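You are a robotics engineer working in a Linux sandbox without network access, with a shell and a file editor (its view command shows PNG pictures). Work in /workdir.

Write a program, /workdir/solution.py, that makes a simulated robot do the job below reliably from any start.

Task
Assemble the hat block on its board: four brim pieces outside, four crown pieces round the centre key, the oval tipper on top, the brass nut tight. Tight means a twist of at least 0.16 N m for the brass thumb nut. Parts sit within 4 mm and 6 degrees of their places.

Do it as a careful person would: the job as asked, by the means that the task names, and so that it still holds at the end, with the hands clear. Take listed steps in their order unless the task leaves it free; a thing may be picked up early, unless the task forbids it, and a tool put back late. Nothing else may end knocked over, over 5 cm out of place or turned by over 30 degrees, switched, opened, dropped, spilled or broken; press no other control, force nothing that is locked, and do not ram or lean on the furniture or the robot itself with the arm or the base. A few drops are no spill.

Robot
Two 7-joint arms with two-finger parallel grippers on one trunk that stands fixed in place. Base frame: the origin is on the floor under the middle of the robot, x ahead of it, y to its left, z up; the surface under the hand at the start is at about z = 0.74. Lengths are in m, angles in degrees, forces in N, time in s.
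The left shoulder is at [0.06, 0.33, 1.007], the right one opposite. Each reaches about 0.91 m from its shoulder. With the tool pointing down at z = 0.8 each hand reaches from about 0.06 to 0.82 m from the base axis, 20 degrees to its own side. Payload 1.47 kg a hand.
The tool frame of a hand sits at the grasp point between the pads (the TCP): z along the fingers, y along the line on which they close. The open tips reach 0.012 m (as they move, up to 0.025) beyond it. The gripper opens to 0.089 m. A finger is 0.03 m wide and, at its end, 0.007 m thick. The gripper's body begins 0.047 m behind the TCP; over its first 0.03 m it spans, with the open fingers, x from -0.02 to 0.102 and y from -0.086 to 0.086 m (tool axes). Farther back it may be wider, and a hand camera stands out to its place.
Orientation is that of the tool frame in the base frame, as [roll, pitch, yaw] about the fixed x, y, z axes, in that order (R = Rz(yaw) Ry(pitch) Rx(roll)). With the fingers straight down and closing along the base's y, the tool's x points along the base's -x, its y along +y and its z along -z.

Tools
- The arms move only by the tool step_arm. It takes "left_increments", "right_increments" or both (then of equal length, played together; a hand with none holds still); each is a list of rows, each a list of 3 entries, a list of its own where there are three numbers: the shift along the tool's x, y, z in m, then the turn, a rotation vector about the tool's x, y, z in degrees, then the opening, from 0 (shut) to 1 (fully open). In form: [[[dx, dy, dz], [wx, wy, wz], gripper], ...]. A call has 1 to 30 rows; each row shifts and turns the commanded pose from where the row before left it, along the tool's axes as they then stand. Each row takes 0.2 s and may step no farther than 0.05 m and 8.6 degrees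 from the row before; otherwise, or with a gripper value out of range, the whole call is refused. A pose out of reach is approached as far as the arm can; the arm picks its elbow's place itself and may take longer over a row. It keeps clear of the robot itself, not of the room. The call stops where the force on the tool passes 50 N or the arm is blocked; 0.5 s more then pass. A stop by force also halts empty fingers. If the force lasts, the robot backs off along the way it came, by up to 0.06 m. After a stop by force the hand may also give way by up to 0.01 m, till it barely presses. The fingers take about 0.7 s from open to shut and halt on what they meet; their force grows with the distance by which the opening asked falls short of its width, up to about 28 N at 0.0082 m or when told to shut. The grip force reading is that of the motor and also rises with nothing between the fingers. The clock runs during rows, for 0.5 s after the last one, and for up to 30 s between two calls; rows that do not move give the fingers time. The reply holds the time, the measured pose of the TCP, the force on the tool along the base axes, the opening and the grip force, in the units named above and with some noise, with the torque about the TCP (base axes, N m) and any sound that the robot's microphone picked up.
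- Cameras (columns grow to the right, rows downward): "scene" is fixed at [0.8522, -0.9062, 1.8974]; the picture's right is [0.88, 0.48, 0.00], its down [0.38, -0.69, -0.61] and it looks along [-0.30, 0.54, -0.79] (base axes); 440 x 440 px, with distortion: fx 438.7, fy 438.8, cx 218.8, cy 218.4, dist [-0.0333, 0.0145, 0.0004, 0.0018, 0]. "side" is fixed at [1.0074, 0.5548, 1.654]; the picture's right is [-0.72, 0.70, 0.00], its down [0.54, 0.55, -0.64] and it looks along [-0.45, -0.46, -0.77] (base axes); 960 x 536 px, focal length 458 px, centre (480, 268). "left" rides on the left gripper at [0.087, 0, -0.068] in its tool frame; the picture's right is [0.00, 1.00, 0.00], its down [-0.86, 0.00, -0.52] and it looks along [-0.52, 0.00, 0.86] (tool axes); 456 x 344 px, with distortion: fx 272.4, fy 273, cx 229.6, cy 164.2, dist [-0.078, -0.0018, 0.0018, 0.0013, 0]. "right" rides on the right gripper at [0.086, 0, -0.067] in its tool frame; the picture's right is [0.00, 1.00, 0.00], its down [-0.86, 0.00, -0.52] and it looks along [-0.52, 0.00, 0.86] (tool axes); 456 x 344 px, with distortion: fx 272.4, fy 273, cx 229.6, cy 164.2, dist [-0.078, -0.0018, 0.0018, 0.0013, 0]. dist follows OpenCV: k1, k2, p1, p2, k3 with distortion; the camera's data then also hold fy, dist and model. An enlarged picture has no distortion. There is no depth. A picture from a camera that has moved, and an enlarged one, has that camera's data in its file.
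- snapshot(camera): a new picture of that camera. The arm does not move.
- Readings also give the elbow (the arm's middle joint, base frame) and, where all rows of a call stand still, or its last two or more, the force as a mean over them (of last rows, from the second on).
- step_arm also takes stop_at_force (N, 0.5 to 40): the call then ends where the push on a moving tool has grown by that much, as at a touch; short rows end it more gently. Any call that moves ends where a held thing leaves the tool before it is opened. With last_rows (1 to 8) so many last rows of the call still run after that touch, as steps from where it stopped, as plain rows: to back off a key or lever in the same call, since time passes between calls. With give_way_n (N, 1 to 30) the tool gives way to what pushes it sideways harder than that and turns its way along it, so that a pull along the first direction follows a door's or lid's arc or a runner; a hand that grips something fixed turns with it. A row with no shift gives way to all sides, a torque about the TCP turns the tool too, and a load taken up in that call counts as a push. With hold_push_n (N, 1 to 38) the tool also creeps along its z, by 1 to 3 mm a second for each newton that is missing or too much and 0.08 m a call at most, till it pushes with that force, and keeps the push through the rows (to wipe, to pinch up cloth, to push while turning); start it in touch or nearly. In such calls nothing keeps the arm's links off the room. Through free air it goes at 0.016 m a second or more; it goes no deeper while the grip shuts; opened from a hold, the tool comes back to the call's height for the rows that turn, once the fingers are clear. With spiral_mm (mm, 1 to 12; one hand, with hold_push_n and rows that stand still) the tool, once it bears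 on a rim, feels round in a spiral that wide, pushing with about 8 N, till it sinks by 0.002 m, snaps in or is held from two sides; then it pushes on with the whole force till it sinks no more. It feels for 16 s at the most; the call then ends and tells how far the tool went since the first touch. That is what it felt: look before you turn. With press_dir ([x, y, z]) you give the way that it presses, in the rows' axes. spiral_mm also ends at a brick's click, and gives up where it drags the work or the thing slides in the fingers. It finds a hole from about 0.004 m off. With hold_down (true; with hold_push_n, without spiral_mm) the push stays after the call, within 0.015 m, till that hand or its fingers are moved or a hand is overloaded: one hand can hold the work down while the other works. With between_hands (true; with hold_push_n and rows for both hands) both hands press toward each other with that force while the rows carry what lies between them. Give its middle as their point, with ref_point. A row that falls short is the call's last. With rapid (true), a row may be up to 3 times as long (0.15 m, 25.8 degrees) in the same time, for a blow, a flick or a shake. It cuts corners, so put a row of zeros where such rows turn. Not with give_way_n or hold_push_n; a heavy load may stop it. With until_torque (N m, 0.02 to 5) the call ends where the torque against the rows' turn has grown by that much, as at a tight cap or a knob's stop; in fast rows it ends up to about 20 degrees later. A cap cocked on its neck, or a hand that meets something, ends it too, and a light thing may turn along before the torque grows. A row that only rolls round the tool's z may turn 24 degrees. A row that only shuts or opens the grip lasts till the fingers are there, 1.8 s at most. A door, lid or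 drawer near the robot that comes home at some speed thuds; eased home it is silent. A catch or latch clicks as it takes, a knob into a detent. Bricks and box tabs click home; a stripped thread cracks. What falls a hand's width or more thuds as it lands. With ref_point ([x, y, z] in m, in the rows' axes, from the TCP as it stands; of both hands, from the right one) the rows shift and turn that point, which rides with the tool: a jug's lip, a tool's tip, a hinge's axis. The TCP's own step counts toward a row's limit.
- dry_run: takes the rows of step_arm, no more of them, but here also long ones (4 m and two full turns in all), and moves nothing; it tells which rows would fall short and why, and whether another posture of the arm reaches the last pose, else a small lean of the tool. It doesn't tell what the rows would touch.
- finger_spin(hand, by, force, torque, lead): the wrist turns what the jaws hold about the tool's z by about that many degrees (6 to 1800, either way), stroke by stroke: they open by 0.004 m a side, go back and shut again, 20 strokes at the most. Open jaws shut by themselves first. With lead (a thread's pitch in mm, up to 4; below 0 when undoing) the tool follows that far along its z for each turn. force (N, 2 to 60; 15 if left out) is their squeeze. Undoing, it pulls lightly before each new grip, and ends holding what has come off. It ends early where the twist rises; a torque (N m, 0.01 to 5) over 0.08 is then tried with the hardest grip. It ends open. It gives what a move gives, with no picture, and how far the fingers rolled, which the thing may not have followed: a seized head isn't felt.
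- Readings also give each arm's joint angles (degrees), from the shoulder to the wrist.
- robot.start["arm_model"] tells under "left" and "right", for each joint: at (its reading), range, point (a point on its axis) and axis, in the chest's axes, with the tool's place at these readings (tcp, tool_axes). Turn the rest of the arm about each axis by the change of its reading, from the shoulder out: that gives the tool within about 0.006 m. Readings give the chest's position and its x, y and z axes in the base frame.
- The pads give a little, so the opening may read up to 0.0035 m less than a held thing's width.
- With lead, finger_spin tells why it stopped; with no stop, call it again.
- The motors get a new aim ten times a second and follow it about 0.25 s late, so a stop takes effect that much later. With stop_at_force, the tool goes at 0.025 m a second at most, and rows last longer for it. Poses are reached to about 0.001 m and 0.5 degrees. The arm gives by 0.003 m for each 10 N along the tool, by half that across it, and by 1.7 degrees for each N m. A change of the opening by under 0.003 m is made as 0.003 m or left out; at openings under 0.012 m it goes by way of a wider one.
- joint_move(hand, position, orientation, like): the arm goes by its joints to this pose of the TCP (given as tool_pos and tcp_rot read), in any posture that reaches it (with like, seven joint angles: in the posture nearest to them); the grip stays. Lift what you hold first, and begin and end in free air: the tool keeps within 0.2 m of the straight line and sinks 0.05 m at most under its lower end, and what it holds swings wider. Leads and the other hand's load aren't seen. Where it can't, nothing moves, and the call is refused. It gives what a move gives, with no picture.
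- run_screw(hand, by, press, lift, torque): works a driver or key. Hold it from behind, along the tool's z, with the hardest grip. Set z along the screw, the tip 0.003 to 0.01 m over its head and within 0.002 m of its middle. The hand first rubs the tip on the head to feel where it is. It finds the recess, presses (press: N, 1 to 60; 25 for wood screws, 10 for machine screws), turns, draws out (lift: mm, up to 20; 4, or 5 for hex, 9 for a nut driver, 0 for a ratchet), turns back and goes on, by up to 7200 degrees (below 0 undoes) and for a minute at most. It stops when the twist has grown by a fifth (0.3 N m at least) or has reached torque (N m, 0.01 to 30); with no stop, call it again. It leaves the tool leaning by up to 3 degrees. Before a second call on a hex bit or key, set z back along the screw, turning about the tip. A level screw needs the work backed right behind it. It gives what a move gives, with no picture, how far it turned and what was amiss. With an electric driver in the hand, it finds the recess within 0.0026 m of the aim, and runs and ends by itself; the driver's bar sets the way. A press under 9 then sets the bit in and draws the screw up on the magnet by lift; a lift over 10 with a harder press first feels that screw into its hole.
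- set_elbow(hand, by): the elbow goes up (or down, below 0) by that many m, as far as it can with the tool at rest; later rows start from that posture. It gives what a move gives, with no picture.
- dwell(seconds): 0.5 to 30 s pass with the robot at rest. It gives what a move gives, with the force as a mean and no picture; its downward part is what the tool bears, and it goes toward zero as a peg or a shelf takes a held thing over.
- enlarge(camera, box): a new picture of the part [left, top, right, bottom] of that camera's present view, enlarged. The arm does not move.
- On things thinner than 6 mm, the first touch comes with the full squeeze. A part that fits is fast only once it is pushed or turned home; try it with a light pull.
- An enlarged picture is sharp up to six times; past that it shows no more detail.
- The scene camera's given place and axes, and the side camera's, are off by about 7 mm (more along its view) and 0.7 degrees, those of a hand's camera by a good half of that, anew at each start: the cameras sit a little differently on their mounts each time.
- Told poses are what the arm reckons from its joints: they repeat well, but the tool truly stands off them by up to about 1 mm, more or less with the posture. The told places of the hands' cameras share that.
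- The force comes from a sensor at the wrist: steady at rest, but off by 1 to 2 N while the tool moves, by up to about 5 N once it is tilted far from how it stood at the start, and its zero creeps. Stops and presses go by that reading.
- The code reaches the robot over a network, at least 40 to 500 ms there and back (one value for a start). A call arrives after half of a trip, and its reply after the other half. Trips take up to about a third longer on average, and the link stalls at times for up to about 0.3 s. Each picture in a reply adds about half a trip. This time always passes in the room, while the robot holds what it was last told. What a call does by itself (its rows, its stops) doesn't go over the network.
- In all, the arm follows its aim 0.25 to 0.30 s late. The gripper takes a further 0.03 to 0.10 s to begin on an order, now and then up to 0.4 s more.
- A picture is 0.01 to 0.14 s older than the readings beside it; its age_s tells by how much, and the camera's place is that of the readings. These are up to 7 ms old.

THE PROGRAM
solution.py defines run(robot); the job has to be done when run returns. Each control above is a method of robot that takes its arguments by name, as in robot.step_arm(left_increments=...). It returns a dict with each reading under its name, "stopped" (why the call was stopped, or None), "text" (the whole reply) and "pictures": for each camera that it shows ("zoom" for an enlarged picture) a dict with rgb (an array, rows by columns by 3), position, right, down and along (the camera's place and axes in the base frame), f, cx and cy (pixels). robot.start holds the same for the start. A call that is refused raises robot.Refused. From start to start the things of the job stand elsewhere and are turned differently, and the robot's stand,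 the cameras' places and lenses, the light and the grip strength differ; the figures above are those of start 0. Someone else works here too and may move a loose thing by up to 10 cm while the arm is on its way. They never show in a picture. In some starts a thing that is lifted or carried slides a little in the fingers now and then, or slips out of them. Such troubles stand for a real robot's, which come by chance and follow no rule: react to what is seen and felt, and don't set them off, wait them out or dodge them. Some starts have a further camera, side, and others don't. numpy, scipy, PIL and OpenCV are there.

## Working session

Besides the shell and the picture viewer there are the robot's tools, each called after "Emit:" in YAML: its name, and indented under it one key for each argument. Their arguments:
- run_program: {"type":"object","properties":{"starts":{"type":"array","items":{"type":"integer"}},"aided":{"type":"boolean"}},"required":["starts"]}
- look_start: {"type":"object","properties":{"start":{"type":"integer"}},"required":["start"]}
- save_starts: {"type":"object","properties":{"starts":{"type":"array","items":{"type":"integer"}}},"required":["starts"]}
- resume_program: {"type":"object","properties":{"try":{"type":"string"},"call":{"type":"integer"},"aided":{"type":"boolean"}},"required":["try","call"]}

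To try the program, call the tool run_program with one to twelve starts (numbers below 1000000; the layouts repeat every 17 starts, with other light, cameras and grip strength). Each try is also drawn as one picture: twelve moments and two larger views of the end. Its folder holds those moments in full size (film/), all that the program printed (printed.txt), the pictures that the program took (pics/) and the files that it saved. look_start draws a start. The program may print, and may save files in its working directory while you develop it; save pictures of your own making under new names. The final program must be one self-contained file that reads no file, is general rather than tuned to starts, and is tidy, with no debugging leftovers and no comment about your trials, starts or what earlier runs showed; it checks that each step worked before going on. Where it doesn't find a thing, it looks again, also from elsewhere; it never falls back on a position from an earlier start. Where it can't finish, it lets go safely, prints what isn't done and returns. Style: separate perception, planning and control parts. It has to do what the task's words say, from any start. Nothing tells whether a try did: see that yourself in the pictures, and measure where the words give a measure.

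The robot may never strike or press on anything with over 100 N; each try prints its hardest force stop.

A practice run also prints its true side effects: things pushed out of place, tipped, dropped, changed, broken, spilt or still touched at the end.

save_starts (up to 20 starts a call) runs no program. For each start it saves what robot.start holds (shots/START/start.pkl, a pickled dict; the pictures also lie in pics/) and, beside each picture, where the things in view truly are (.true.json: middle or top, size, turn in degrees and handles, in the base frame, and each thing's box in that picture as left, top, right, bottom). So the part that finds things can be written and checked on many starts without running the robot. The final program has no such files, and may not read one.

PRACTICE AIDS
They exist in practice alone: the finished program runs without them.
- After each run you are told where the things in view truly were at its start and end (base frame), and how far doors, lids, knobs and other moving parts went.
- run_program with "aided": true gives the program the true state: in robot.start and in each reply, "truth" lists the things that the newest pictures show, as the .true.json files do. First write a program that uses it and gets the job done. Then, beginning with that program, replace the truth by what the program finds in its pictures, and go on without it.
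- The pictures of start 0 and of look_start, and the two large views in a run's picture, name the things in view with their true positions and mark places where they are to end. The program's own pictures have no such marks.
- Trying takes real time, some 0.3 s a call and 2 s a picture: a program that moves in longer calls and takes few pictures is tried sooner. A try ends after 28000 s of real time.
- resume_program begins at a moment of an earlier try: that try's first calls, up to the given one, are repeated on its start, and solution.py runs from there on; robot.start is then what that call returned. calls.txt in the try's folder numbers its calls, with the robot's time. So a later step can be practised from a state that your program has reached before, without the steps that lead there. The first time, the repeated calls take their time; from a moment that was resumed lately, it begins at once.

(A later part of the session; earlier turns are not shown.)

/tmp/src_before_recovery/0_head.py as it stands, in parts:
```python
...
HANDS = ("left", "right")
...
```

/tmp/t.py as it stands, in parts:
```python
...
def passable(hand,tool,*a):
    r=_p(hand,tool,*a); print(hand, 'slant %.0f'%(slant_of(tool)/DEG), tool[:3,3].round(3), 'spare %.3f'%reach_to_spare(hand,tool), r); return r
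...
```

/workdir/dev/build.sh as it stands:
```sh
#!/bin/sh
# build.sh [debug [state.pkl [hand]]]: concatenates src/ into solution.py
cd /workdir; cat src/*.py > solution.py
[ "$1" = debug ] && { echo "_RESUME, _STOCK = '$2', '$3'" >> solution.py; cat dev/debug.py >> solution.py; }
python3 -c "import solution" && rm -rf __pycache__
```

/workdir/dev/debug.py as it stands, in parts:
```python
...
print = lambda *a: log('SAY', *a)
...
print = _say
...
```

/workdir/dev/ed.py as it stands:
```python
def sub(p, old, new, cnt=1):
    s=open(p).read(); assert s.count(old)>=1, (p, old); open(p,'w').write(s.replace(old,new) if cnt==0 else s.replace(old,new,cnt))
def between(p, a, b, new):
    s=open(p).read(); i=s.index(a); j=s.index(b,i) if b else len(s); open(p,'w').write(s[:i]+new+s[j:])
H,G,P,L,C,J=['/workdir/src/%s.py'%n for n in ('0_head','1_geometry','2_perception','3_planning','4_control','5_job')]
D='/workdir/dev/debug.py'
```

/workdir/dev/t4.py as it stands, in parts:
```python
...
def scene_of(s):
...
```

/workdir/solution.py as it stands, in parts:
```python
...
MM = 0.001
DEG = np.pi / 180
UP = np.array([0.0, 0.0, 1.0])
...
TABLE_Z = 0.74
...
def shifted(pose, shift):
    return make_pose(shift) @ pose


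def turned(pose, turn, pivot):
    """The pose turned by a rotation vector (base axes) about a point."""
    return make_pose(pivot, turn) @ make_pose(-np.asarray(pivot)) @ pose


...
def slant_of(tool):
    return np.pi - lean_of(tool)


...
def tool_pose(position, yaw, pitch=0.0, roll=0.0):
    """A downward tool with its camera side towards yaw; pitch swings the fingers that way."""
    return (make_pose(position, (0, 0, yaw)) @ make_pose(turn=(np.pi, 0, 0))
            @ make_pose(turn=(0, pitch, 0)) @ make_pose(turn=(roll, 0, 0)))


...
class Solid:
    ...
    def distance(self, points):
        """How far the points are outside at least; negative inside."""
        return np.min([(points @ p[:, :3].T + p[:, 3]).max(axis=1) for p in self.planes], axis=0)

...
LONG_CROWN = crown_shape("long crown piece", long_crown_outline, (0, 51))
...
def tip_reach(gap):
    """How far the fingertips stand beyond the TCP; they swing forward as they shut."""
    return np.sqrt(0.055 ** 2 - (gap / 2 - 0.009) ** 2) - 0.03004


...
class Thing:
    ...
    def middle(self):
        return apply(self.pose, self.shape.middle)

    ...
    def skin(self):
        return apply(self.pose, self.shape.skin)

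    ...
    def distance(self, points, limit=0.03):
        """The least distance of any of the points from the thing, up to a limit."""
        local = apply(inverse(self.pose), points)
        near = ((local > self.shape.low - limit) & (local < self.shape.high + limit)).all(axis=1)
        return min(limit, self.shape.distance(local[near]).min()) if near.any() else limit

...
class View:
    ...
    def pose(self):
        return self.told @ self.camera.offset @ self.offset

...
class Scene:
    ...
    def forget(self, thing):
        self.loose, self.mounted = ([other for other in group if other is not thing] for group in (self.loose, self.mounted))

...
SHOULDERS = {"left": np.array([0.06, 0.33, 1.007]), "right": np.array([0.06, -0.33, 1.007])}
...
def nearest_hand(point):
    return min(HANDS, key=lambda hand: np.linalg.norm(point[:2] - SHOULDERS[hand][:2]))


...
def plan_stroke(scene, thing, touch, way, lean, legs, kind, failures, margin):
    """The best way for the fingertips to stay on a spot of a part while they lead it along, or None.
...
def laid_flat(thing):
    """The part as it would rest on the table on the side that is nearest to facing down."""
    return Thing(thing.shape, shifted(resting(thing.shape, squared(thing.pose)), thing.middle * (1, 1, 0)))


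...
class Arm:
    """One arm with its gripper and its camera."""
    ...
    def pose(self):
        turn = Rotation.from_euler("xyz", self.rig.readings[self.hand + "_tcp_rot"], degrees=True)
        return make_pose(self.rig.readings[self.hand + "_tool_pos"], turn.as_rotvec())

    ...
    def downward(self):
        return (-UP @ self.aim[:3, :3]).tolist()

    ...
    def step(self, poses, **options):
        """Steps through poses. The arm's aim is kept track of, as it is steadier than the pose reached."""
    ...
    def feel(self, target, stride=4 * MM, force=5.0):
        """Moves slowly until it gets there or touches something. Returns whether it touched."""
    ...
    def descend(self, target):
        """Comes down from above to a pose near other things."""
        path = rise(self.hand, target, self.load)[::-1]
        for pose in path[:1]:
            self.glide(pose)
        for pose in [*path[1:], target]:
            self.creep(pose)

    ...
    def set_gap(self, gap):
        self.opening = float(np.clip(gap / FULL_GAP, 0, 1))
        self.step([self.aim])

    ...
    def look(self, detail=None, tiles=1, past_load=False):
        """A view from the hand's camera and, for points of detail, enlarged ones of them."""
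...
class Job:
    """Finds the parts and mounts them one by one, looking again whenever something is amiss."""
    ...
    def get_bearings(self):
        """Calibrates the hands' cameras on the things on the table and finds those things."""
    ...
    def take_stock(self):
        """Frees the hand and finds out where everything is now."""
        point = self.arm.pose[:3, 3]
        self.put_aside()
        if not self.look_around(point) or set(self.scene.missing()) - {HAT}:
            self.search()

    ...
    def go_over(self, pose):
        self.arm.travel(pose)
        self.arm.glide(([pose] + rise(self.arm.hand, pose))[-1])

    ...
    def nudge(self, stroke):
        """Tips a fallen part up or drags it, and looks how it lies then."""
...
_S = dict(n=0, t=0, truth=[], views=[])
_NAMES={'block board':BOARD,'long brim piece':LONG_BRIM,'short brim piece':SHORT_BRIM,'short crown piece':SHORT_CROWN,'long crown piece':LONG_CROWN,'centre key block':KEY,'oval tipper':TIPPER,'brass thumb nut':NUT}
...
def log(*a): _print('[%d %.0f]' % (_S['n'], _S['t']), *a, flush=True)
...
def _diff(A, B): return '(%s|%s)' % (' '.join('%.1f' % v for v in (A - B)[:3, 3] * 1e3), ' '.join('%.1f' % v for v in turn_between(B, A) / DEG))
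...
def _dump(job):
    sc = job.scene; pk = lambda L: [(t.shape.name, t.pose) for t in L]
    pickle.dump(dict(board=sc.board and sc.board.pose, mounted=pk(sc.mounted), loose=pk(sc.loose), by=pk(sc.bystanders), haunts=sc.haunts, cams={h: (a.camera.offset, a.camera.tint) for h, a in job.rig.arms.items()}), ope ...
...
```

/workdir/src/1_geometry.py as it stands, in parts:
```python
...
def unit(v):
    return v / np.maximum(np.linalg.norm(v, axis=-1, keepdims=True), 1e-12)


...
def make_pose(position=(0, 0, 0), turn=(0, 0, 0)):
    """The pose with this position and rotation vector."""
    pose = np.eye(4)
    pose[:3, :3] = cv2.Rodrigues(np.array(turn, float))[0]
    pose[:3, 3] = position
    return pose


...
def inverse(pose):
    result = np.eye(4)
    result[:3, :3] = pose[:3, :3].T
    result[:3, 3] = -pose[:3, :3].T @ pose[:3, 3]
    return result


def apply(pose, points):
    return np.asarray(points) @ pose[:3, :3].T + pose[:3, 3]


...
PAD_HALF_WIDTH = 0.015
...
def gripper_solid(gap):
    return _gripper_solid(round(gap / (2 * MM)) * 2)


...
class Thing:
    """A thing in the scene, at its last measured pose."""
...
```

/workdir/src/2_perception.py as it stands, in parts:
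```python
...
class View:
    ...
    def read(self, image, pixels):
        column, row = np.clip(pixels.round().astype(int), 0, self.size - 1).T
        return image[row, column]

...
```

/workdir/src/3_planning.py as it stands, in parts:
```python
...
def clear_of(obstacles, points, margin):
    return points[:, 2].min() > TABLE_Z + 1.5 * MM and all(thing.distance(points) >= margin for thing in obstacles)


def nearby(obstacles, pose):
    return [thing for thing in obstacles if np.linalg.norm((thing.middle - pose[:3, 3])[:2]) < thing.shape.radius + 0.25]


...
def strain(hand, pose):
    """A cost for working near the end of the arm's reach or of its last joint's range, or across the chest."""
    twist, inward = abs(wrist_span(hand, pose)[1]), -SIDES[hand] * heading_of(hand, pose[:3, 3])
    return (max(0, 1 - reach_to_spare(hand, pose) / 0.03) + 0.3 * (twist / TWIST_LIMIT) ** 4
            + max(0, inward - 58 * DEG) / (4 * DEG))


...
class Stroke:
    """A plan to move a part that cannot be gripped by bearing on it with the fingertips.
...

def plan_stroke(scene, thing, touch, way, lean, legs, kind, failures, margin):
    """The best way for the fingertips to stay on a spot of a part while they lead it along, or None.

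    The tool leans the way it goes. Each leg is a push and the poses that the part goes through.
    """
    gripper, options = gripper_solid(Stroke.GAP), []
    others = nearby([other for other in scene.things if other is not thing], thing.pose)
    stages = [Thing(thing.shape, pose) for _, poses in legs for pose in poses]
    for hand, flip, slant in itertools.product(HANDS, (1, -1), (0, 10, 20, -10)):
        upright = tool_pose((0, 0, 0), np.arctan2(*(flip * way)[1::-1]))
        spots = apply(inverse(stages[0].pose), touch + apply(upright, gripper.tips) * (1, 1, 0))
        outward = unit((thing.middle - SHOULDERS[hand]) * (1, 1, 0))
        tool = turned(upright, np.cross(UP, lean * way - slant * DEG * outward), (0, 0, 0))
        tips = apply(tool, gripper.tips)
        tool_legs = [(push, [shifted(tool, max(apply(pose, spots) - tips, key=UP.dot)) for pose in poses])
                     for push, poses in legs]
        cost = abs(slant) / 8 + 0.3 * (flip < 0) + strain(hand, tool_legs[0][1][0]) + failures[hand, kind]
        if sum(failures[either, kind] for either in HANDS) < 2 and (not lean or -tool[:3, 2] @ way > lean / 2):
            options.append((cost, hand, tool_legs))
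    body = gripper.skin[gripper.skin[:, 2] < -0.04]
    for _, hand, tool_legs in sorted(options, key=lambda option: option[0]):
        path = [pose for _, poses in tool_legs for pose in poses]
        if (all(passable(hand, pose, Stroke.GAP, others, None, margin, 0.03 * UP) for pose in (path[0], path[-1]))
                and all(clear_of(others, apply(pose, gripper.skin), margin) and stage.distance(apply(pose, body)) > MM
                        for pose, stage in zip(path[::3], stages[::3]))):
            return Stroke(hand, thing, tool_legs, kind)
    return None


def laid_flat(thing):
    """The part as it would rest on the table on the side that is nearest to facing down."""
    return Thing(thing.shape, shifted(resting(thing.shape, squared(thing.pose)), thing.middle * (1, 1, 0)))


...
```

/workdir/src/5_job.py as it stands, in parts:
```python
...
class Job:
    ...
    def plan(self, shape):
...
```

```bash
cd /workdir; cat > dev/x_var.py <<'EOF'

def _tr(shape): return [(t['centre'], t['yaw'], t.get('tilt')) for t in _S['truth'] if _NAMES.get(t['name']) is shape and t.get('tilt')]
def _tip(scene, thing, inset, lean, *calls):
    flat = laid_flat(thing)
    way, underside = -flat.pose[:3, 2], flat.skin[thing.shape.skin[:, 2] < 0.1 * MM]
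    rim, pivot = (underside[abs(underside[:, 2] - end) < 1.5 * MM].mean(axis=0) for end in (underside[:, 2].max(), underside[:, 2].min()))
    touch = rim - (inset + (15.3 if lean else -15.3)) * MM * way
    def tipped(degrees, slide=0.0): return shifted(turned(flat.pose, np.cross(UP, way) * degrees * DEG, pivot), -slide * way)
    legs = [(0, [tipped(0)])]
    for push, rows in calls:
        legs.append((push, [shifted(tipped(d, s * MM), -depth * MM * UP) for d, depth, s in rows]))
    legs += [(0, [shifted(legs[-1][1][-1], (way + 0.6 * UP) * step) for step in np.linspace(0, 0.027, 5)[1:]])]
    return plan_stroke(scene, thing, touch, way, lean * DEG, legs, "tipping", Counter(), 0), way
def _stroke(self, legs):
    start = legs[0][1][0]
    self.descend(shifted(start, 0.012 * UP))
    self.feel(shifted(start, -0.012 * UP), 1.5 * MM, 3)
    first = start
    log('leg touch', _diff(self.pose, start), self.force)
    sunk = (self.aim - start)[2, 3] * UP
    for push, poses in legs[1:]:
        options = {"hold_push_n": push, "press_dir": self.downward(), "hold_down": True} if push else {}
        goal = self.aim
        t0 = _S['t']
        self.step([shifted(pose, sunk) for pose in poses], **options)
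        self.aim = shifted(poses[-1], sunk)
        start = poses[-1]
        f = self.force; t1 = _S['t']
        self.look()
        log('leg', push, '%.1fs' % (t1 - t0), 'plan', _diff(start, first)[:-13], 'err', _diff(self.pose, shifted(start, sunk)), f, _tr(_S['shape']))
    self.aim = self.pose
Arm.stroke = _stroke
def _topple(self, now, way):
    arm = self.arm; sc = self.scene
    edge = (now.corners @ way).max() - now.middle @ way
    tool = tool_pose(np.r_[now.middle[:2], 0] + way * (edge + 0.025) + (TABLE_Z + 0.088 + tip_reach(0.02)) * UP, np.arctan2(way[1], way[0]))
    self.go_over(tool); arm.set_gap(0.02); arm.descend(tool); sc.forget(now)
    arm.step([shifted(tool, -way * d) for d in np.linspace(0, 0.085, 14)[1:]]); self.take_stock()
def _work(self):
    self.get_bearings(); sc = self.scene
    self.inspect = lambda: None
    if not [t for t in sc.loose if not t.standing]:
        def room(t):
            way = t.pose[:3, 1]
            pts = np.concatenate([t.skin - way * d for d in (0, 0.04, 0.08, 0.12)] + [t.skin + way * 0.03])
            return min(o.distance(pts) for o in sc.things if o is not t) + min(0, 0.55 - np.linalg.norm(t.middle[:2] - SHOULDERS[nearest_hand(t.middle)][:2]))
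        now = max((t for t in sc.loose if t.shape is LONG_CROWN), key=room); log('VAR room', room(now), now.middle)
        self.arm = self.rig.arms[nearest_hand(now.middle)]
        _topple(self, now, now.pose[:3, 1]); _dump(self); log('VAR state')
    for var in _V:
        thing = [t for t in sc.loose if not t.standing][0]; shape = _S['shape'] = thing.shape
        move, way = _tip(sc, thing, *var)
        if not move: log('VAR no plan'); continue
        arm = self.arm = self.rig.arms[move.hand]
        try: self.nudge(move)
        except Trouble as t: log('VAR trouble', t); self.take_stock()
        now = min((t for t in sc.loose if t.shape is shape), key=lambda t: np.linalg.norm(t.middle - thing.middle))
        log('VAR', var[:2], 'OK' if now.standing else 'fail', now.middle.round(3), move.hand, 'slant %.0f' % (slant_of(move.legs[0][1][0]) / DEG))
        if now.standing: _topple(self, now, way)
Job.work = _work
Job.finish = lambda self: None
EOF
cat > dev/var.sh <<'EOF'
#!/bin/sh
cd /workdir; dev/build.sh debug $1; cat >> solution.py <<EOT
def R(*pts):
    """rows through (degrees, depth, slide, count) points"""
    out, a = [], np.zeros(3)
    for *b, n in pts:
        out += [tuple(a + (np.array(b) - a) * k / n) for k in range(1, n + 1)]; a = np.array(b, float)
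    return out
_V = $2
EOT
cat dev/x_var.py >> solution.py; python3 -c "import solution"; rm -rf __pycache__
EOF
cat dev/lib.py | head -60; cat dev/t4.py
```

```text
import sys,pickle,glob,time,os
from PIL import Image, ImageDraw
_g=globals()
for f in sorted(glob.glob('/workdir/src/*.py')): exec(compile(open(f).read(),f,'exec'),_g)
def load(s): return pickle.load(open(f'/workdir/runs/007_start{s}/data.pkl','rb'))
STARTS=[0,1,2,5,6,8,10,11,13,37]
NAMES={'block board':BOARD,'long brim piece':LONG_BRIM,'short brim piece':SHORT_BRIM,'short crown piece':SHORT_CROWN,'long crown piece':LONG_CROWN,'centre key block':KEY,'oval tipper':TIPPER,'brass thumb nut':NUT,'blocked hat':HAT}
def true_things(truth):
    out=[]
    for t in truth:
        if t['name'] not in NAMES: continue
        s=NAMES[t['name']]; P=flat_pose(0,0,0,t['yaw']*DEG); P[:3,3]=np.array(t['centre'])-P[:3,:3]@s.middle
        if abs(P[2,3]-.74)<.003: P[2,3]=.74
        out.append(Thing(s,P))
    return out
def pic(rep): return list(rep['pictures'].values())[0]
def mont(ims,out='/workdir/m1.png',cols=3,scale=1.0):
    ims=[Image.fromarray(i).convert('RGB') for i in ims]
    w=int(max(i.width for i in ims)*scale); h=int(max(i.height for i in ims)*scale)
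    W=Image.new('RGB',(w*cols,h*((len(ims)+cols-1)//cols)))
    for k,i in enumerate(ims):
        i=i.resize((int(i.width*scale),int(i.height*scale)),Image.BICUBIC)
        ImageDraw.Draw(i).text((3,3),str(k),fill=(255,255,0))
        W.paste(i,((k%cols)*w,(k//cols)*h))
    W.save(out)
def tool_of(rep,h):
    return make_pose(rep[h+'_tool_pos'],Rotation.from_euler('xyz',rep[h+'_tcp_rot'],degrees=True).as_rotvec())
def views_of(s):
    d=load(s); cams={k:Camera() for k in('left','right','scene','side')}; V=[]
    for kind,cam,mv,sn in d[1:]:
        g=[apply(tool_of(mv,cam),c) for c in gripper_solid(mv[cam+'_finger_gap']).in_view] if cam in HANDS else []
        v=View(cams[cam],pic(sn),g); v.kind=kind; v.name=cam; v.truth=true_things(sn['truth']); V.append(v)
    for k,c in cams.items(): c.tint=table_tint([v for v in V if v.name==k])
    return V,cams
def classes(v):
    im=np.zeros_like(v.rgb)
    for k,c in dict(table=(60,120,60),dark=(0,0,160),brass=(255,255,0),wood=(255,220,160),red=(255,0,0),purple=(255,0,255)).items(): im[v.colours[k]]=c
    im[~v.clear]=v.rgb[~v.clear]; return im
def overlay(v,things,others=None,sc=2):
    im=cv2.resize(v.rgb,None,fx=sc,fy=sc,interpolation=cv2.INTER_CUBIC)
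    for c in contours_of([v],things,things if others is None else others,1*MM):
        for u,s in zip(c.pixels,c.support()):
            cv2.circle(im,tuple(np.round(((u+.5)*sc-.5)*8).astype(int)),7,(0,255,255) if s>.4 else (255,0,0),-1,cv2.LINE_AA,3)
    return im
SH={s.name:s for s in (BOARD,HAT,*PARTS)}
class Shot:
    """One logged look of a debug run."""
    def __init__(s,e):
        s.n,s.hand,s.tool,s.gap,lp,off,tint,vs,s.truth,things,ln=e
        s.cam=Camera(); s.cam.offset,s.cam.tint=off,tint; g=[apply(s.tool,c) for c in gripper_solid(s.gap).in_view]; s.views=[]
        for d in vs:
            T=d['told']; s.views.append(View(s.cam,dict(rgb=d['rgb'],position=T[:3,3],right=T[:3,0],down=T[:3,1],along=T[:3,2],f=d['focal'][0],fy=d['focal'][1],cx=d['centre'][0],cy=d['centre'][1],dist=d['lens']),g))
        s.held=Thing(SH[ln],s.tool@lp) if ln else None
        s.scene=Scene()
        for nm,P,m in things:
            t=Thing(SH[nm],P)
            s.scene.mounted.append(t) if m else s.scene.add([t])
def shots(run): return {e[0]:Shot(e) for e in pickle.load(open(glob.glob(f'/workdir/runs/{run}*/views.pkl')[0],'rb'))}
exec(open('/workdir/dev/lib.py').read())
def scene_of(s):
    st=pickle.load(open(f'/workdir/shots/{s}/start.pkl','rb')); T={}
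    import json
    for f in glob.glob(f'/workdir/shots/{s}/pics/*.true.json'):
        j=json.load(open(f)); j=j if isinstance(j,list) else [v for v in j.values() if isinstance(v,list)][0]
        for t in j: T[(t['name'],tuple(t['centre']))]=t
    sc=Scene(); sc.add(true_things(T.values()))
    if not sc.bystanders: sc.add([Thing(HAT,flat_pose(sc.board.pose[0,3]+.33,sc.board.pose[1,3],.74,0))])
    return sc
def describe(m):
    y,t=split_turn(m.grip.pose); return '%s %s c%.1f p%.0f r%.0f at(%.0f,%.0f) o%.0f %s'%(m.thing.shape.name[:9],m.hand[0],m.grip.cost,t[1]/DEG,t[0]/DEG,*(m.grip.pose[:2,3]*1e3),m.opening*1e3,'' if m.seating else 'FETCH%s'%m.goal[:2,3].round(2))
def play(sc,verbose=True):
    out=[]; t0=time.time()
    for shape in PARTS:
        for k in range(3):
            th=[t for t in sc.loose if t.shape is shape]
            m=next(filter(None,possible_moves(sc,shape,Counter())),None)
            if not m: out.append('FAIL '+shape.name); sc.loose.remove(th[0]); sc.mounted.append(Thing(shape,sc.free_seats(shape)[0])); break
            if verbose or m.grip.cost>1.2 or not m.seating: out.append(describe(m))
            m.thing.pose=m.goal
            if m.seating: sc.loose.remove(m.thing); sc.mounted.append(m.thing); break
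    return '%.0fs '%(time.time()-t0)+' | '.join(out)
if __name__=='__main__':
    for s in map(int,sys.argv[1:]): print(s,play(scene_of(s),s==0),flush=True)
```

```bash
cd /workdir; export OMP_NUM_THREADS=1 OPENBLAS_NUM_THREADS=1; cat > /tmp/r.py <<'EOF'
__name__='x'
exec(open('/workdir/dev/t4.py').read())
for s in range(17):
    sc=scene_of(s)
    for t in sc.loose:
        if t.shape is LONG_CROWN:
            way = t.pose[:3, 1]
            pts = np.concatenate([t.skin - way * d for d in (0, 0.04, 0.08, 0.11)] + [t.skin + way * 0.03])
            r=min(o.distance(pts) for o in sc.things if o is not t)
            if r>0: print(s,t.middle.round(2),way.round(2),'%.3f'%r,'%.2f'%np.linalg.norm(t.middle[:2] - SHOULDERS[nearest_hand(t.middle)][:2]))
EOF
python3 /tmp/r.py
```

```text
0 [ 0.56 -0.2   0.79] [0.22 0.97 0.  ] 0.011 0.51
0 [ 0.63 -0.45  0.79] [-0.26  0.97  0.  ] 0.030 0.58
2 [ 0.71 -0.14  0.79] [ 0.87 -0.48  0.  ] 0.012 0.68
3 [ 0.52 -0.47  0.79] [1.   0.09 0.  ] 0.026 0.48
4 [ 0.63 -0.22  0.79] [-0.62 -0.79  0.  ] 0.017 0.58
6 [ 0.67 -0.29  0.79] [-0.54 -0.84  0.  ] 0.030 0.61
6 [ 0.66 -0.5   0.79] [-0.45  0.89  0.  ] 0.030 0.63
7 [ 0.62 -0.18  0.79] [0.26 0.97 0.  ] 0.005 0.58
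7 [ 0.69 -0.37  0.79] [-0.75  0.66  0.  ] 0.030 0.63
11 [ 0.56 -0.25  0.79] [-0.95  0.31  0.  ] 0.030 0.51
12 [ 0.4  -0.39  0.79] [-0.99 -0.14  0.  ] 0.020 0.34
13 [ 0.75 -0.37  0.79] [0.81 0.59 0.  ] 0.030 0.69
14 [ 0.6  -0.16  0.79] [-0.41  0.91  0.  ] 0.008 0.57
14 [ 0.65 -0.39  0.79] [0.84 0.54 0.  ] 0.030 0.59
16 [ 0.58 -0.13  0.79] [0.05 1.   0.  ] 0.010 0.55
```

```bash
cd /workdir; dev/var.sh "" "[(12,0,(0,R((0,3,0,1))),(0,R((0,3,0,1),(15,3,0,3))[1:]),(0,R((15,3,0,1),(35,3,1,3))[1:]),(0,R((35,3,1,1),(60,2,5,3))[1:]),(0,R((60,2,5,1),(78,1,9,2))[1:])), (12,0,(0,R((0,3,0,2),(15,3,0,2),(35,3,1,2),(60,2,5,2),(78,1,9,2)))), (12,0,(0,R((0,5,0,2),(15,5,0,2),(35,4,1,2),(60,2,5,2),(78,1,9,2)))), (15,0,(0,R((0,5,0,2),(15,5,0,2),(35,4,3,2),(60,2,12,2),(78,1,18,2))))]"; sed -i 's/^_RESUME, _STOCK = .*/_RESUME, _STOCK = "", ""/' solution.py; grep -n "^_RESUME" solution.py
```

```text
2355:_RESUME, _STOCK = "", ""
```

Emit:
run_program:
  starts: [3]
  aided: true

```text
start 3: the program ran to its end; ended at 450 s after 279 calls; force stops 0; side effects: none; picture: runs/033_start3/film.png
truly, at the start (base frame, m): block board middle [0.37, 0.022, 0.817], turned -92.0 degrees; long brim piece middle [0.276, 0.349, 0.751], turned -87.0 degrees; long brim piece middle [0.424, 0.375, 0.751], turned -96.0 degrees; short brim piece middle [0.543, 0.486, 0.751], turned 7.0 degrees; short brim piece middle [0.759, 0.389, 0.751], turned 172.0 degrees; short crown piece middle [0.395, -0.199, 0.79], turned -84.0 degrees; short crown piece middle [0.51, -0.313, 0.79], turned -49.0 degrees; long crown piece middle [0.545, -0.215, 0.79], turned 179.0 degrees; long crown piece middle [0.525, -0.466, 0.79], turned -85.0 degrees; centre key block middle [0.705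, -0.319, 0.798], turned 41.0 degrees; oval tipper middle [0.361, -0.33, 0.75], turned -167.0 degrees; brass thumb nut middle [0.265, -0.441, 0.75], turned 39.0 degrees
truly, at the end (base frame, m): block board middle [0.37, 0.022, 0.817], turned -92.0 degrees; long brim piece middle [0.276, 0.349, 0.751], turned -87.0 degrees; long brim piece middle [0.424, 0.375, 0.751], turned -96.0 degrees; short brim piece middle [0.543, 0.486, 0.751], turned 7.0 degrees; short brim piece middle [0.759, 0.389, 0.751], turned 172.0 degrees; short crown piece middle [0.395, -0.199, 0.79], turned -84.0 degrees; short crown piece middle [0.51, -0.313, 0.79], turned -49.0 degrees; long crown piece middle [0.545, -0.215, 0.79], turned 179.0 degrees; long crown piece middle [0.464, -0.464, 0.767], turned -89.0 degrees; centre key block middle [0.705, -0.319, 0.798], turned 41.0 degrees; oval tipper middle [0.361, -0.33, 0.75], turned -167.0 degrees; brass thumb nut middle [0.265, -0.441, 0.75], turned 39.0 degrees
```

```bash
cd /workdir; r=$(ls -d runs/* | tail -1); echo $r; grep -E "^.{0,12}(leg|VAR|Trace|SAY|  stopped)|Error" $r/printed.txt | grep -v "stopped step_arm the force" | cut -c1-200 | head -60
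```

```text
runs/033_start3
[44 64] VAR room 0.02559995525394433 [ 0.52252669 -0.46615855  0.79      ]
[67 123] VAR state
[75 145]   stopped step_arm stopped in row 10 (right hand): the force on the tool changed by as much as was asked; the commanded pose now lies on the row's line, as far along as 
[75 145] leg touch (0.3 -0.4 -0.0|0.1 0.1 0.2) [-0.6  0.3  0. ]
[77 146] leg 0 0.8s plan (-0.0 -0.0 -3.0 err (0.5 -0.5 2.9|0.1 -0.1 0.2) [-1.3  0.   4.8] [([0.462, -0.471, 0.767], -85.0, 90)]
[79 147] leg 0 1.2s plan (14.0 1.2 -1.7 err (-0.4 -0.0 1.8|0.2 0.2 0.2) [-3.4 -0.4  5.5] [([0.466, -0.469, 0.767], -86.0, 90)]
[81 149] leg 0 1.3s plan (31.3 2.6 -5.7 err (0.7 0.0 4.0|0.2 0.1 0.2) [-1.5  0.1  7.2] [([0.478, -0.468, 0.777], -88.0, 77)]
[83 150] leg 0 1.3s plan (46.5 3.9 -18.0 err (5.4 1.0 7.4|-0.2 -0.5 -0.2) [4.8 1.2 9.3] [([0.497, -0.467, 0.791], -88.0, 53)]
[85 151] leg 0 1.0s plan (51.9 4.4 -31.1 err (-0.3 0.1 -0.4|-0.2 0.2 -0.3) [0.6 0.4 0.4] [([0.508, -0.466, 0.796], -87.0, 23)]
[87 152] leg 0 1.5s plan (78.8 6.6 -14.9 err (-0.7 0.3 -0.4|-0.2 0.2 -0.3) [-0.3 -0.1  0. ] []
[103 171] VAR (12, 0) OK [ 0.531 -0.464  0.79 ] right slant 0
[134 230]   stopped step_arm stopped in row 13 (right hand): the force on the tool changed by as much as was asked; the commanded pose now lies on the row's line, as far along as 
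[134 230] leg touch (0.2 -0.2 0.2|0.0 -0.2 0.2) [ 0.1  0.2 -0.1]
[136 232] leg 0 2.5s plan (52.0 3.4 -31.1 err (-0.2 0.7 -0.2|0.0 -0.0 -0.3) [0.7 0.5 0.2] [([0.516, -0.463, 0.796], -89.0, 22)]
[138 234] leg 0 1.5s plan (79.0 5.1 -14.9 err (0.2 0.2 0.1|0.0 -0.0 -0.3) [-0.4  0.1 -0.2] []
[154 252] VAR (12, 0) OK [ 0.539 -0.462  0.79 ] right slant 0
[185 311]   stopped step_arm stopped in row 10 (right hand): the force on the tool changed by as much as was asked; the commanded pose now lies on the row's line, as far along as 
[185 311] leg touch (0.4 -0.3 0.4|0.2 0.1 -0.1) [-0.2  0.4  0.5]
[187 313] leg 0 2.6s plan (52.1 1.5 -31.1 err (-0.6 0.0 -0.7|-0.2 -0.2 0.2) [ 0.4  0.5 -0.5] [([0.538, -0.463, 0.793], -88.0, 8)]
[189 315] leg 0 1.4s plan (79.1 2.3 -14.9 err (-0.2 0.9 0.1|-0.2 -0.2 0.2) [-0.5  0.2 -0.1] []
[205 333] VAR (12, 0) OK [ 0.541 -0.463  0.79 ] right slant 0
[236 391]   stopped step_arm stopped in row 11 (right hand): the force on the tool changed by as much as was asked; the commanded pose now lies on the row's line, as far along as 
[236 391] leg touch (0.4 0.4 -0.0|-0.1 -0.1 -0.1) [-0.1  0.7  0.6]
[238 394] leg 0 2.5s plan (45.4 2.2 -28.1 err (0.1 -0.4 0.0|0.1 -0.1 0.4) [0.  0.5 0.4] [([0.517, -0.464, 0.796], -91.0, 18)]
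[240 395] leg 0 1.5s plan (72.4 3.5 -11.9 err (0.3 0.1 -0.5|0.1 -0.1 0.5) [-0.4  0.3  0.1] []
[256 414] VAR (15, 0) OK [ 0.531 -0.464  0.79 ] right slant 0
```

```bash
cd /workdir; A="(14,0,(0,R((0,6,0,2),(15,6,0,2),(35,4,2,2),(60,2,8,2),(78,1,13,2))))"; B="(12,0,(0,R((0,5,0,2),(15,5,0,2),(35,3,1,2),(60,2,5,2),(78,1,9,2))))"; C="(17,0,(0,R((0,7,0,2),(15,7,0,2),(35,4,3,2),(60,2,10,2),(78,1,15,2))))"; dev/var.sh /workdir/runs/028_start5/state0117.pkl "[$A,$B,$C,$A,$B,$C]"
cat > dev/v.sh <<'EOF'
#!/bin/sh
for r in $(ls -d /workdir/runs/* | tail -${1:-1}); do echo $r; grep -E "^.{0,12}(leg 0 2|VAR|Trace|SAY)|Error" $r/printed.txt | sed 's/plan.*err//' | cut -c1-170 | head -60; done
EOF
chmod +x dev/v.sh
```

```text
(no output)
```

Emit:
resume_program:
  try: "028_start5"
  call: 117
  aided: true

```text
start 5: the program ran to its end; ended at 259 s after 28 calls; force stops 0; side effects: none; picture: runs/034_start5/film.png
truly, at the start (base frame, m): block board middle [0.476, 0.145, 0.817], turned -3.0 degrees; long brim piece middle [0.358, 0.454, 0.751], turned -88.0 degrees; long brim piece middle [0.492, 0.469, 0.751], turned -102.0 degrees; short brim piece middle [0.695, 0.345, 0.751], turned 90.0 degrees; short brim piece middle [0.804, 0.545, 0.751], turned 5.0 degrees; short crown piece middle [0.44, -0.073, 0.79], turned -109.0 degrees; short crown piece middle [0.466, -0.169, 0.79], turned -29.0 degrees; long crown piece middle [0.619, -0.177, 0.79], turned -28.0 degrees; long crown piece middle [0.614, -0.333, 0.79], turned 151.0 degrees; centre key block middle [0.388, -0.342, 0.798], turned 158.0 degrees; oval tipper middle [0.316, -0.101, 0.75], turned -95.0 degrees; brass thumb nut middle [0.403, -0.263, 0.75], turned -170.0 degrees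; blocked hat middle [0.81, 0.15, 0.792], turned -90.0 degrees
truly, at the end (base frame, m): block board middle [0.476, 0.145, 0.817], turned -3.0 degrees; long brim piece middle [0.358, 0.454, 0.751], turned -88.0 degrees; long brim piece middle [0.492, 0.469, 0.751], turned -102.0 degrees; short brim piece middle [0.695, 0.345, 0.751], turned 90.0 degrees; short brim piece middle [0.804, 0.545, 0.751], turned 5.0 degrees; short crown piece middle [0.436, -0.074, 0.79], turned -115.0 degrees; short crown piece middle [0.463, -0.172, 0.79], turned -26.0 degrees; long crown piece middle [0.62, -0.18, 0.79], turned -26.0 degrees; long crown piece middle [0.614, -0.333, 0.79], turned 151.0 degrees; centre key block middle [0.644, -0.081, 0.767], turned 67.0 degrees; oval tipper middle [0.316, -0.101, 0.75], turned -95.0 degrees; brass thumb nut middle [0.403, -0.263, 0.75], turned -170.0 degrees; blocked hat middle [0.81, 0.15, 0.792], turned -90.0 degrees
```

```bash
cd /workdir; dev/v.sh
```

```text
/workdir/runs/034_start5
[129 241] leg 0 2.2s  (4.7 1.6 13.3|0.6 -0.3 0.3) [ 0.5 -0.1  0.2] [([0.644, -0.081, 0.767], 67.0, 90)]
[145 259] VAR (14, 0) fail [ 0.642 -0.078  0.767] right slant 0
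[145 259] VAR no plan
[145 259] VAR no plan
[145 259] VAR no plan
[145 259] VAR no plan
[145 259] VAR no plan
```

```bash
cd /workdir; cut -c1-260 runs/034_start5/printed.txt | head -24; tail -22 runs/034_start5/calls.txt | cut -c1-200 | head -10
```

```text
[117 0] CAL (2.8 1.2 1.0|0.4 0.1 0.4) (-1.0 1.9 9.5|0.2 0.3 0.1)
[121 223]   loose 0.88 [578.7 -58.9 767. ] -112.8
[122 225]   gap 20.0 -> 19.5 e (0.3 -0.3 -0.2|0.0 0.1 -0.2) [ 0.4 -0.1 -0.2]
[124 232]   feel  (-0.9 1.0 0.1|0.3 0.1 -0.0) e (-1.0 0.6 -0.2|0.0 0.1 -0.1) [ 0.4 -0.2 -0.3] 
[125 235]   stopped step_arm stopped in row 11 (right hand): the force on the tool changed by as much as was asked; the commanded pose now lies on the row's line, as far along as 
[125 235]   feel TOUCH (0.4 0.4 13.1|0.3 0.1 -0.0) e (0.0 0.0 0.0|0.0 0.0 0.0) [ 0.1 -0.2 -0.2] [24.6, 39.2, -1.6, 85.9, 1.6, 54.9, 45.3]
[125 235] leg touch (0.4 0.4 1.1|0.3 0.1 -0.0) [ 0.1 -0.2 -0.2]
[127 239] leg 0 3.4s plan (46.9 -19.7 -30.1 err (7.6 0.2 31.5|0.5 -0.9 0.3) [-5.5 -4.3 36.4] [([0.63, -0.077, 0.777], 67.0, 80)]
[128 241]   stopped step_arm stopped in row 4 (right hand): the held thing left the tool; the commanded pose is now the measured one
[129 241] leg 0 2.2s plan (71.8 -30.2 -13.9 err (4.7 1.6 13.3|0.6 -0.3 0.3) [ 0.5 -0.1  0.2] [([0.644, -0.081, 0.767], 67.0, 90)]
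[145 259]   asm True 0.63 [474.3 146.9 740.6] -3.00  cpu 0.2
[145 259] FALLEN centre key 0.84 (array([ 0.642, -0.078,  0.767]), array([-0.,  1.,  0.]), '0') spots [[0.65, -0.08, 0.78]] 0 TRUTH [([0.644, -0.081, 0.767], 90)] cpu 4.1
[145 259] UPDATE True 5 missing [] cpu 5.6
[145 259] VAR (14, 0) fail [ 0.642 -0.078  0.767] right slant 0
[145 259] VAR no plan
[145 259] VAR no plan
[145 259] VAR no plan
[145 259] VAR no plan
[145 259] VAR no plan
[145 259] END TRUE board [0.476, 0.145] -3.0 
                                                                                                                                                                                                                                                                    
124 232.4 s step_arm
125 235.2 s step_arm
126 238.6 s step_arm
127 238.8 s snapshot
128 240.8 s step_arm
129 241.0 s snapshot
130 242.8 s step_arm
131 244.2 s step_arm
132 246.4 s joint_move
133 246.4 s snapshot
```

```bash
cd /workdir; python3 - <<'EOF'
exec(open('/workdir/dev/ed.py').read())
between(L,'def plan_stroke(','def laid_flat(','''def plan_stroke(scene, thing, touch, way, lean, legs, kind, failures, margin):
    """The best way for the fingertips to stay on a part while they lead it along, or None.

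    The tool leans the way it goes. Touch is the stretch of the part that the tips bear on, from their
    trailing edge forwards. Each leg is a push and the poses that the part goes through.
    """
    gripper, options = gripper_solid(Stroke.GAP), []
    others = nearby([other for other in scene.things if other is not thing], thing.pose)
    stages = [Thing(thing.shape, pose) for _, poses in legs for pose in poses]
    across = np.cross(UP, way)
    for hand, flip, slant in itertools.product(HANDS, (1, -1), (0, 10, 20, -10)):
        outward = unit((thing.middle - SHOULDERS[hand]) * (1, 1, 0))
        tilt = make_pose(turn=np.cross(UP, lean * way - slant * DEG * (outward - bool(lean) * (outward @ way) * way)))
        tool = tilt @ tool_pose((0, 0, 0), np.arctan2(*(flip * way)[1::-1]))
        stretch = np.array([point + side * across for point in touch for side in (-0.014, 0.014)])
        spots = apply(inverse(stages[0].pose), stretch)
        tips = apply(tilt, stretch - touch[0] - PAD_HALF_WIDTH * way - tip_reach(Stroke.GAP) * UP)
        tool_legs = [(push, [shifted(tool, max(apply(pose, spots) - tips, key=UP.dot)) for pose in poses])
                     for push, poses in legs]
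        cost = abs(slant) / 8 + 0.3 * (flip < 0) + strain(hand, tool_legs[0][1][0]) + failures[hand, kind]
        if sum(failures[either, kind] for either in HANDS) < 2:
            options.append((cost, hand, tool_legs))
    body = gripper.skin[gripper.skin[:, 2] < -0.04]
    for _, hand, tool_legs in sorted(options, key=lambda option: option[0]):
        path = [pose for _, poses in tool_legs for pose in poses]
        if (all(passable(hand, pose, Stroke.GAP, others, None, margin, 0.03 * UP) for pose in (path[0], path[-1]))
                and all(clear_of(others, apply(pose, gripper.skin), margin) and stage.distance(apply(pose, body)) > MM
                        for pose, stage in zip(path[::2], stages[::2]))):
            return Stroke(hand, thing, tool_legs, kind)
    return None


''')
s=open('/workdir/dev/x_var.py').read()
s=s.replace("touch = rim - (inset + (15.3 if lean else -15.3)) * MM * way","touch = (rim - inset * MM * way, rim)")
s=s.replace("for step in np.linspace(0, 0.027, 5)[1:]","for step in np.linspace(0, 0.015, 3)[1:]")
open('/workdir/dev/x_var.py','w').write(s)
EOF
A="(18,14,(0,R((0,7,0,2),(15,7,0,2),(35,4,2,2),(60,2,7,2),(78,1,12,2))))"; B="(22,14,(0,R((0,7,0,2),(15,7,0,2),(35,4,2,2),(60,2,7,2),(78,1,12,2))))"; C="(14,14,(0,R((0,7,0,2),(15,7,0,2),(35,4,2,2),(60,2,7,2),(78,1,12,2))))"; dev/var.sh /workdir/runs/028_start5/state0117.pkl "[$A,$B,$C,$A,$B,$C]"
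```

```text
(no output)
```

Emit:
resume_program:
  try: "028_start5"
  call: 117
  aided: true

```text
start 5: the program ran to its end; ended at 386 s after 110 calls; force stops 0; side effects: none; picture: runs/035_start5/film.png
truly, at the start (base frame, m): block board middle [0.476, 0.145, 0.817], turned -3.0 degrees; long brim piece middle [0.358, 0.454, 0.751], turned -88.0 degrees; long brim piece middle [0.492, 0.469, 0.751], turned -102.0 degrees; short brim piece middle [0.695, 0.345, 0.751], turned 90.0 degrees; short brim piece middle [0.804, 0.545, 0.751], turned 5.0 degrees; short crown piece middle [0.44, -0.073, 0.79], turned -109.0 degrees; short crown piece middle [0.466, -0.169, 0.79], turned -29.0 degrees; long crown piece middle [0.619, -0.177, 0.79], turned -28.0 degrees; long crown piece middle [0.614, -0.333, 0.79], turned 151.0 degrees; centre key block middle [0.388, -0.342, 0.798], turned 158.0 degrees; oval tipper middle [0.316, -0.101, 0.75], turned -95.0 degrees; brass thumb nut middle [0.403, -0.263, 0.75], turned -170.0 degrees; blocked hat middle [0.81, 0.15, 0.792], turned -90.0 degrees
truly, at the end (base frame, m): block board middle [0.476, 0.145, 0.817], turned -3.0 degrees; long brim piece middle [0.358, 0.454, 0.751], turned -88.0 degrees; long brim piece middle [0.492, 0.469, 0.751], turned -102.0 degrees; short brim piece middle [0.695, 0.345, 0.751], turned 90.0 degrees; short brim piece middle [0.804, 0.545, 0.751], turned 5.0 degrees; short crown piece middle [0.436, -0.074, 0.79], turned -115.0 degrees; short crown piece middle [0.463, -0.172, 0.79], turned -26.0 degrees; long crown piece middle [0.62, -0.18, 0.79], turned -26.0 degrees; long crown piece middle [0.614, -0.333, 0.79], turned 151.0 degrees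; centre key block middle [0.663, -0.071, 0.767], turned 66.0 degrees; oval tipper middle [0.316, -0.101, 0.75], turned -95.0 degrees; brass thumb nut middle [0.403, -0.263, 0.75], turned -170.0 degrees; blocked hat middle [0.81, 0.15, 0.792], turned -90.0 degrees
```

```bash
cd /workdir; dev/v.sh
```

```text
/workdir/runs/035_start5
[127 238] leg 0 2.6s  (-0.1 -0.8 0.1|0.1 0.0 0.0) [ 0.1 -0.3  0. ] []
[146 258] VAR (18, 14) OK [ 0.64  -0.085  0.798] right slant 16
[198 339] VAR (22, 14) fail [ 0.614 -0.064  0.768] right slant 16
[198 339] VAR no plan
[198 339] VAR no plan
[227 385] VAR (22, 14) fail [ 0.661 -0.068  0.767] right slant 20
[227 385] VAR no plan
```

```bash
cd /workdir; sed -i 's/leg 0 2|/leg 0 [2-5]|/' dev/v.sh; grep -E "leg|loose|FALLEN|stopped" runs/035_start5/printed.txt | cut -c1-220 | grep -v "changed by"
```

```text
[121 223]   loose 0.89 [578.7 -59.  767. ] -112.7
[125 235] leg touch (0.9 0.9 1.7|-0.0 0.1 0.0) [ 0.  -0.3  0. ]
[127 238] leg 0 2.6s plan (50.4 -20.8 -30.5 err (-0.1 -0.8 0.1|0.1 0.0 0.0) [ 0.1 -0.3  0. ] []
[129 239] leg 0 1.2s plan (64.3 -26.5 -21.5 err (-0.4 -0.8 -0.3|0.1 0.0 0.0) [ 0.1 -0.3  0. ] []
[169 293] FALLEN centre key 0.86 (array([ 0.569, -0.055,  0.767]), array([0., 1., 0.]), '0') spots [[0.57, -0.06, 0.78]] 0 TRUTH [([0.57, -0.057, 0.767], 90)] cpu 3.9
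[173 304]   loose 0.90 [568.8 -54.7 767.4] -112.7
[177 316] leg touch (1.3 1.0 1.5|-0.1 -0.0 -0.0) [-0.2  0.   0.6]
[179 319] leg 0 3.3s plan (53.3 -21.9 -27.6 err (5.2 3.2 20.3|1.5 -0.5 -0.0) [-0.5  0.3 23.7] [([0.62, -0.068, 0.785], 68.0, 70)]
[181 321] leg 0 1.7s plan (67.1 -27.7 -18.6 err (2.8 -0.2 8.7|0.5 -0.7 0.2) [ 1.8 -0.4 10. ] [([0.628, -0.071, 0.793], 67.0, 60)]
[198 339] FALLEN centre key 0.85 (array([ 0.614, -0.064,  0.768]), array([-0.,  1., -0.]), '1') spots [[0.62, -0.07, 0.78]] 0 TRUTH [([0.616, -0.066, 0.767], 90)] cpu 3.6
[202 350]   loose 0.88 [614.6 -63.8 767.7] -112.6
[206 362] leg touch (-0.2 0.7 1.9|0.0 -0.1 0.1) [-0.1 -0.4  0.6]
[208 365] leg 0 3.4s plan (53.4 -21.5 -27.5 err (3.3 0.9 16.0|1.1 -0.6 -0.2) [-0.8 -2.  19.2] [([0.663, -0.072, 0.784], 68.0, 71)]
[210 367] leg 0 1.6s plan (67.3 -27.3 -18.5 err (0.6 1.5 4.9|0.6 -0.4 0.2) [0.8 0.  6.4] [([0.669, -0.074, 0.79], 66.0, 64)]
[227 385] FALLEN centre key 0.82 (array([ 0.661, -0.068,  0.767]), array([0., 1., 0.]), '0') spots [[0.67, -0.07, 0.78]] 0 TRUTH [([0.663, -0.071, 0.767], 90)] cpu 3.6
```

```bash
cd /workdir; P="(0,R((0,9,0,2),(12,9,0,2),(25,8,0,2),(40,4,2,2),(60,2,7,2),(78,1,12,2)))"; A="(14,12,$P)"; B="(8,12,$P)"; C="(19,12,$P)"; dev/var.sh /workdir/runs/028_start5/state0117.pkl "[$A,$B,$A,$C,$A]"
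```

```text
(no output)
```

Emit:
resume_program:
  try: "028_start5"
  call: 117
  aided: true

```text
start 5: the program ran to its end; ended at 617 s after 261 calls; force stops 0; side effects: none; picture: runs/036_start5/film.png
truly, at the start (base frame, m): block board middle [0.476, 0.145, 0.817], turned -3.0 degrees; long brim piece middle [0.358, 0.454, 0.751], turned -88.0 degrees; long brim piece middle [0.492, 0.469, 0.751], turned -102.0 degrees; short brim piece middle [0.695, 0.345, 0.751], turned 90.0 degrees; short brim piece middle [0.804, 0.545, 0.751], turned 5.0 degrees; short crown piece middle [0.44, -0.073, 0.79], turned -109.0 degrees; short crown piece middle [0.466, -0.169, 0.79], turned -29.0 degrees; long crown piece middle [0.619, -0.177, 0.79], turned -28.0 degrees; long crown piece middle [0.614, -0.333, 0.79], turned 151.0 degrees; centre key block middle [0.388, -0.342, 0.798], turned 158.0 degrees; oval tipper middle [0.316, -0.101, 0.75], turned -95.0 degrees; brass thumb nut middle [0.403, -0.263, 0.75], turned -170.0 degrees; blocked hat middle [0.81, 0.15, 0.792], turned -90.0 degrees
truly, at the end (base frame, m): block board middle [0.476, 0.145, 0.817], turned -3.0 degrees; long brim piece middle [0.358, 0.454, 0.751], turned -88.0 degrees; long brim piece middle [0.492, 0.469, 0.751], turned -102.0 degrees; short brim piece middle [0.695, 0.345, 0.751], turned 90.0 degrees; short brim piece middle [0.804, 0.545, 0.751], turned 5.0 degrees; short crown piece middle [0.431, -0.08, 0.79], turned -121.0 degrees; short crown piece middle [0.463, -0.172, 0.79], turned -26.0 degrees; long crown piece middle [0.62, -0.18, 0.79], turned -26.0 degrees; long crown piece middle [0.614, -0.333, 0.79], turned 151.0 degrees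; centre key block middle [0.492, -0.04, 0.783], turned 55.0 degrees; oval tipper middle [0.316, -0.101, 0.75], turned -95.0 degrees; brass thumb nut middle [0.403, -0.263, 0.75], turned -170.0 degrees
```

```bash
cd /workdir; dev/v.sh; P="(0,R((0,9,0,2),(12,9,0,2),(25,8,0,2),(40,4,2,2),(60,2,7,2),(78,1,12,2)))"; A="(14,12,$P)"; B="(8,12,$P)"; C="(19,12,$P)"; dev/var.sh "" "[$A,$B,$A,$C]"
```

```text
/workdir/runs/036_start5
[127 238] leg 0 3.0s  (-0.9 -0.9 -0.6|-0.1 0.3 -0.3) [ 0.1 -0.2 -0.3] []
[146 258] VAR (14, 12) OK [ 0.64  -0.085  0.798] right slant 14
[180 319] leg 0 3.0s  (-0.4 -0.5 0.4|-0.0 0.2 0.0) [ 0.  -0.1  0.2] []
[199 339] VAR (8, 12) OK [ 0.624 -0.08   0.798] right slant 12
[233 401] leg 0 3.0s  (-0.7 0.3 0.7|-0.0 -0.0 0.2) [ 0.  -0.3  0.7] []
[252 421] VAR (14, 12) OK [ 0.608 -0.074  0.799] right slant 12
[285 482] leg 0 3.0s  (-0.3 -0.2 0.3|-0.1 0.1 -0.0) [0.4 0.1 0.1] []
[303 500] VAR (19, 12) OK [ 0.591 -0.069  0.798] right slant 12
[337 562] leg 0 3.0s  (0.1 0.3 -0.6|0.2 0.0 0.1) [ 0.3 -0.1 -0.1] []
[355 581] VAR (14, 12) OK [ 0.58  -0.073  0.799] right slant 12
```

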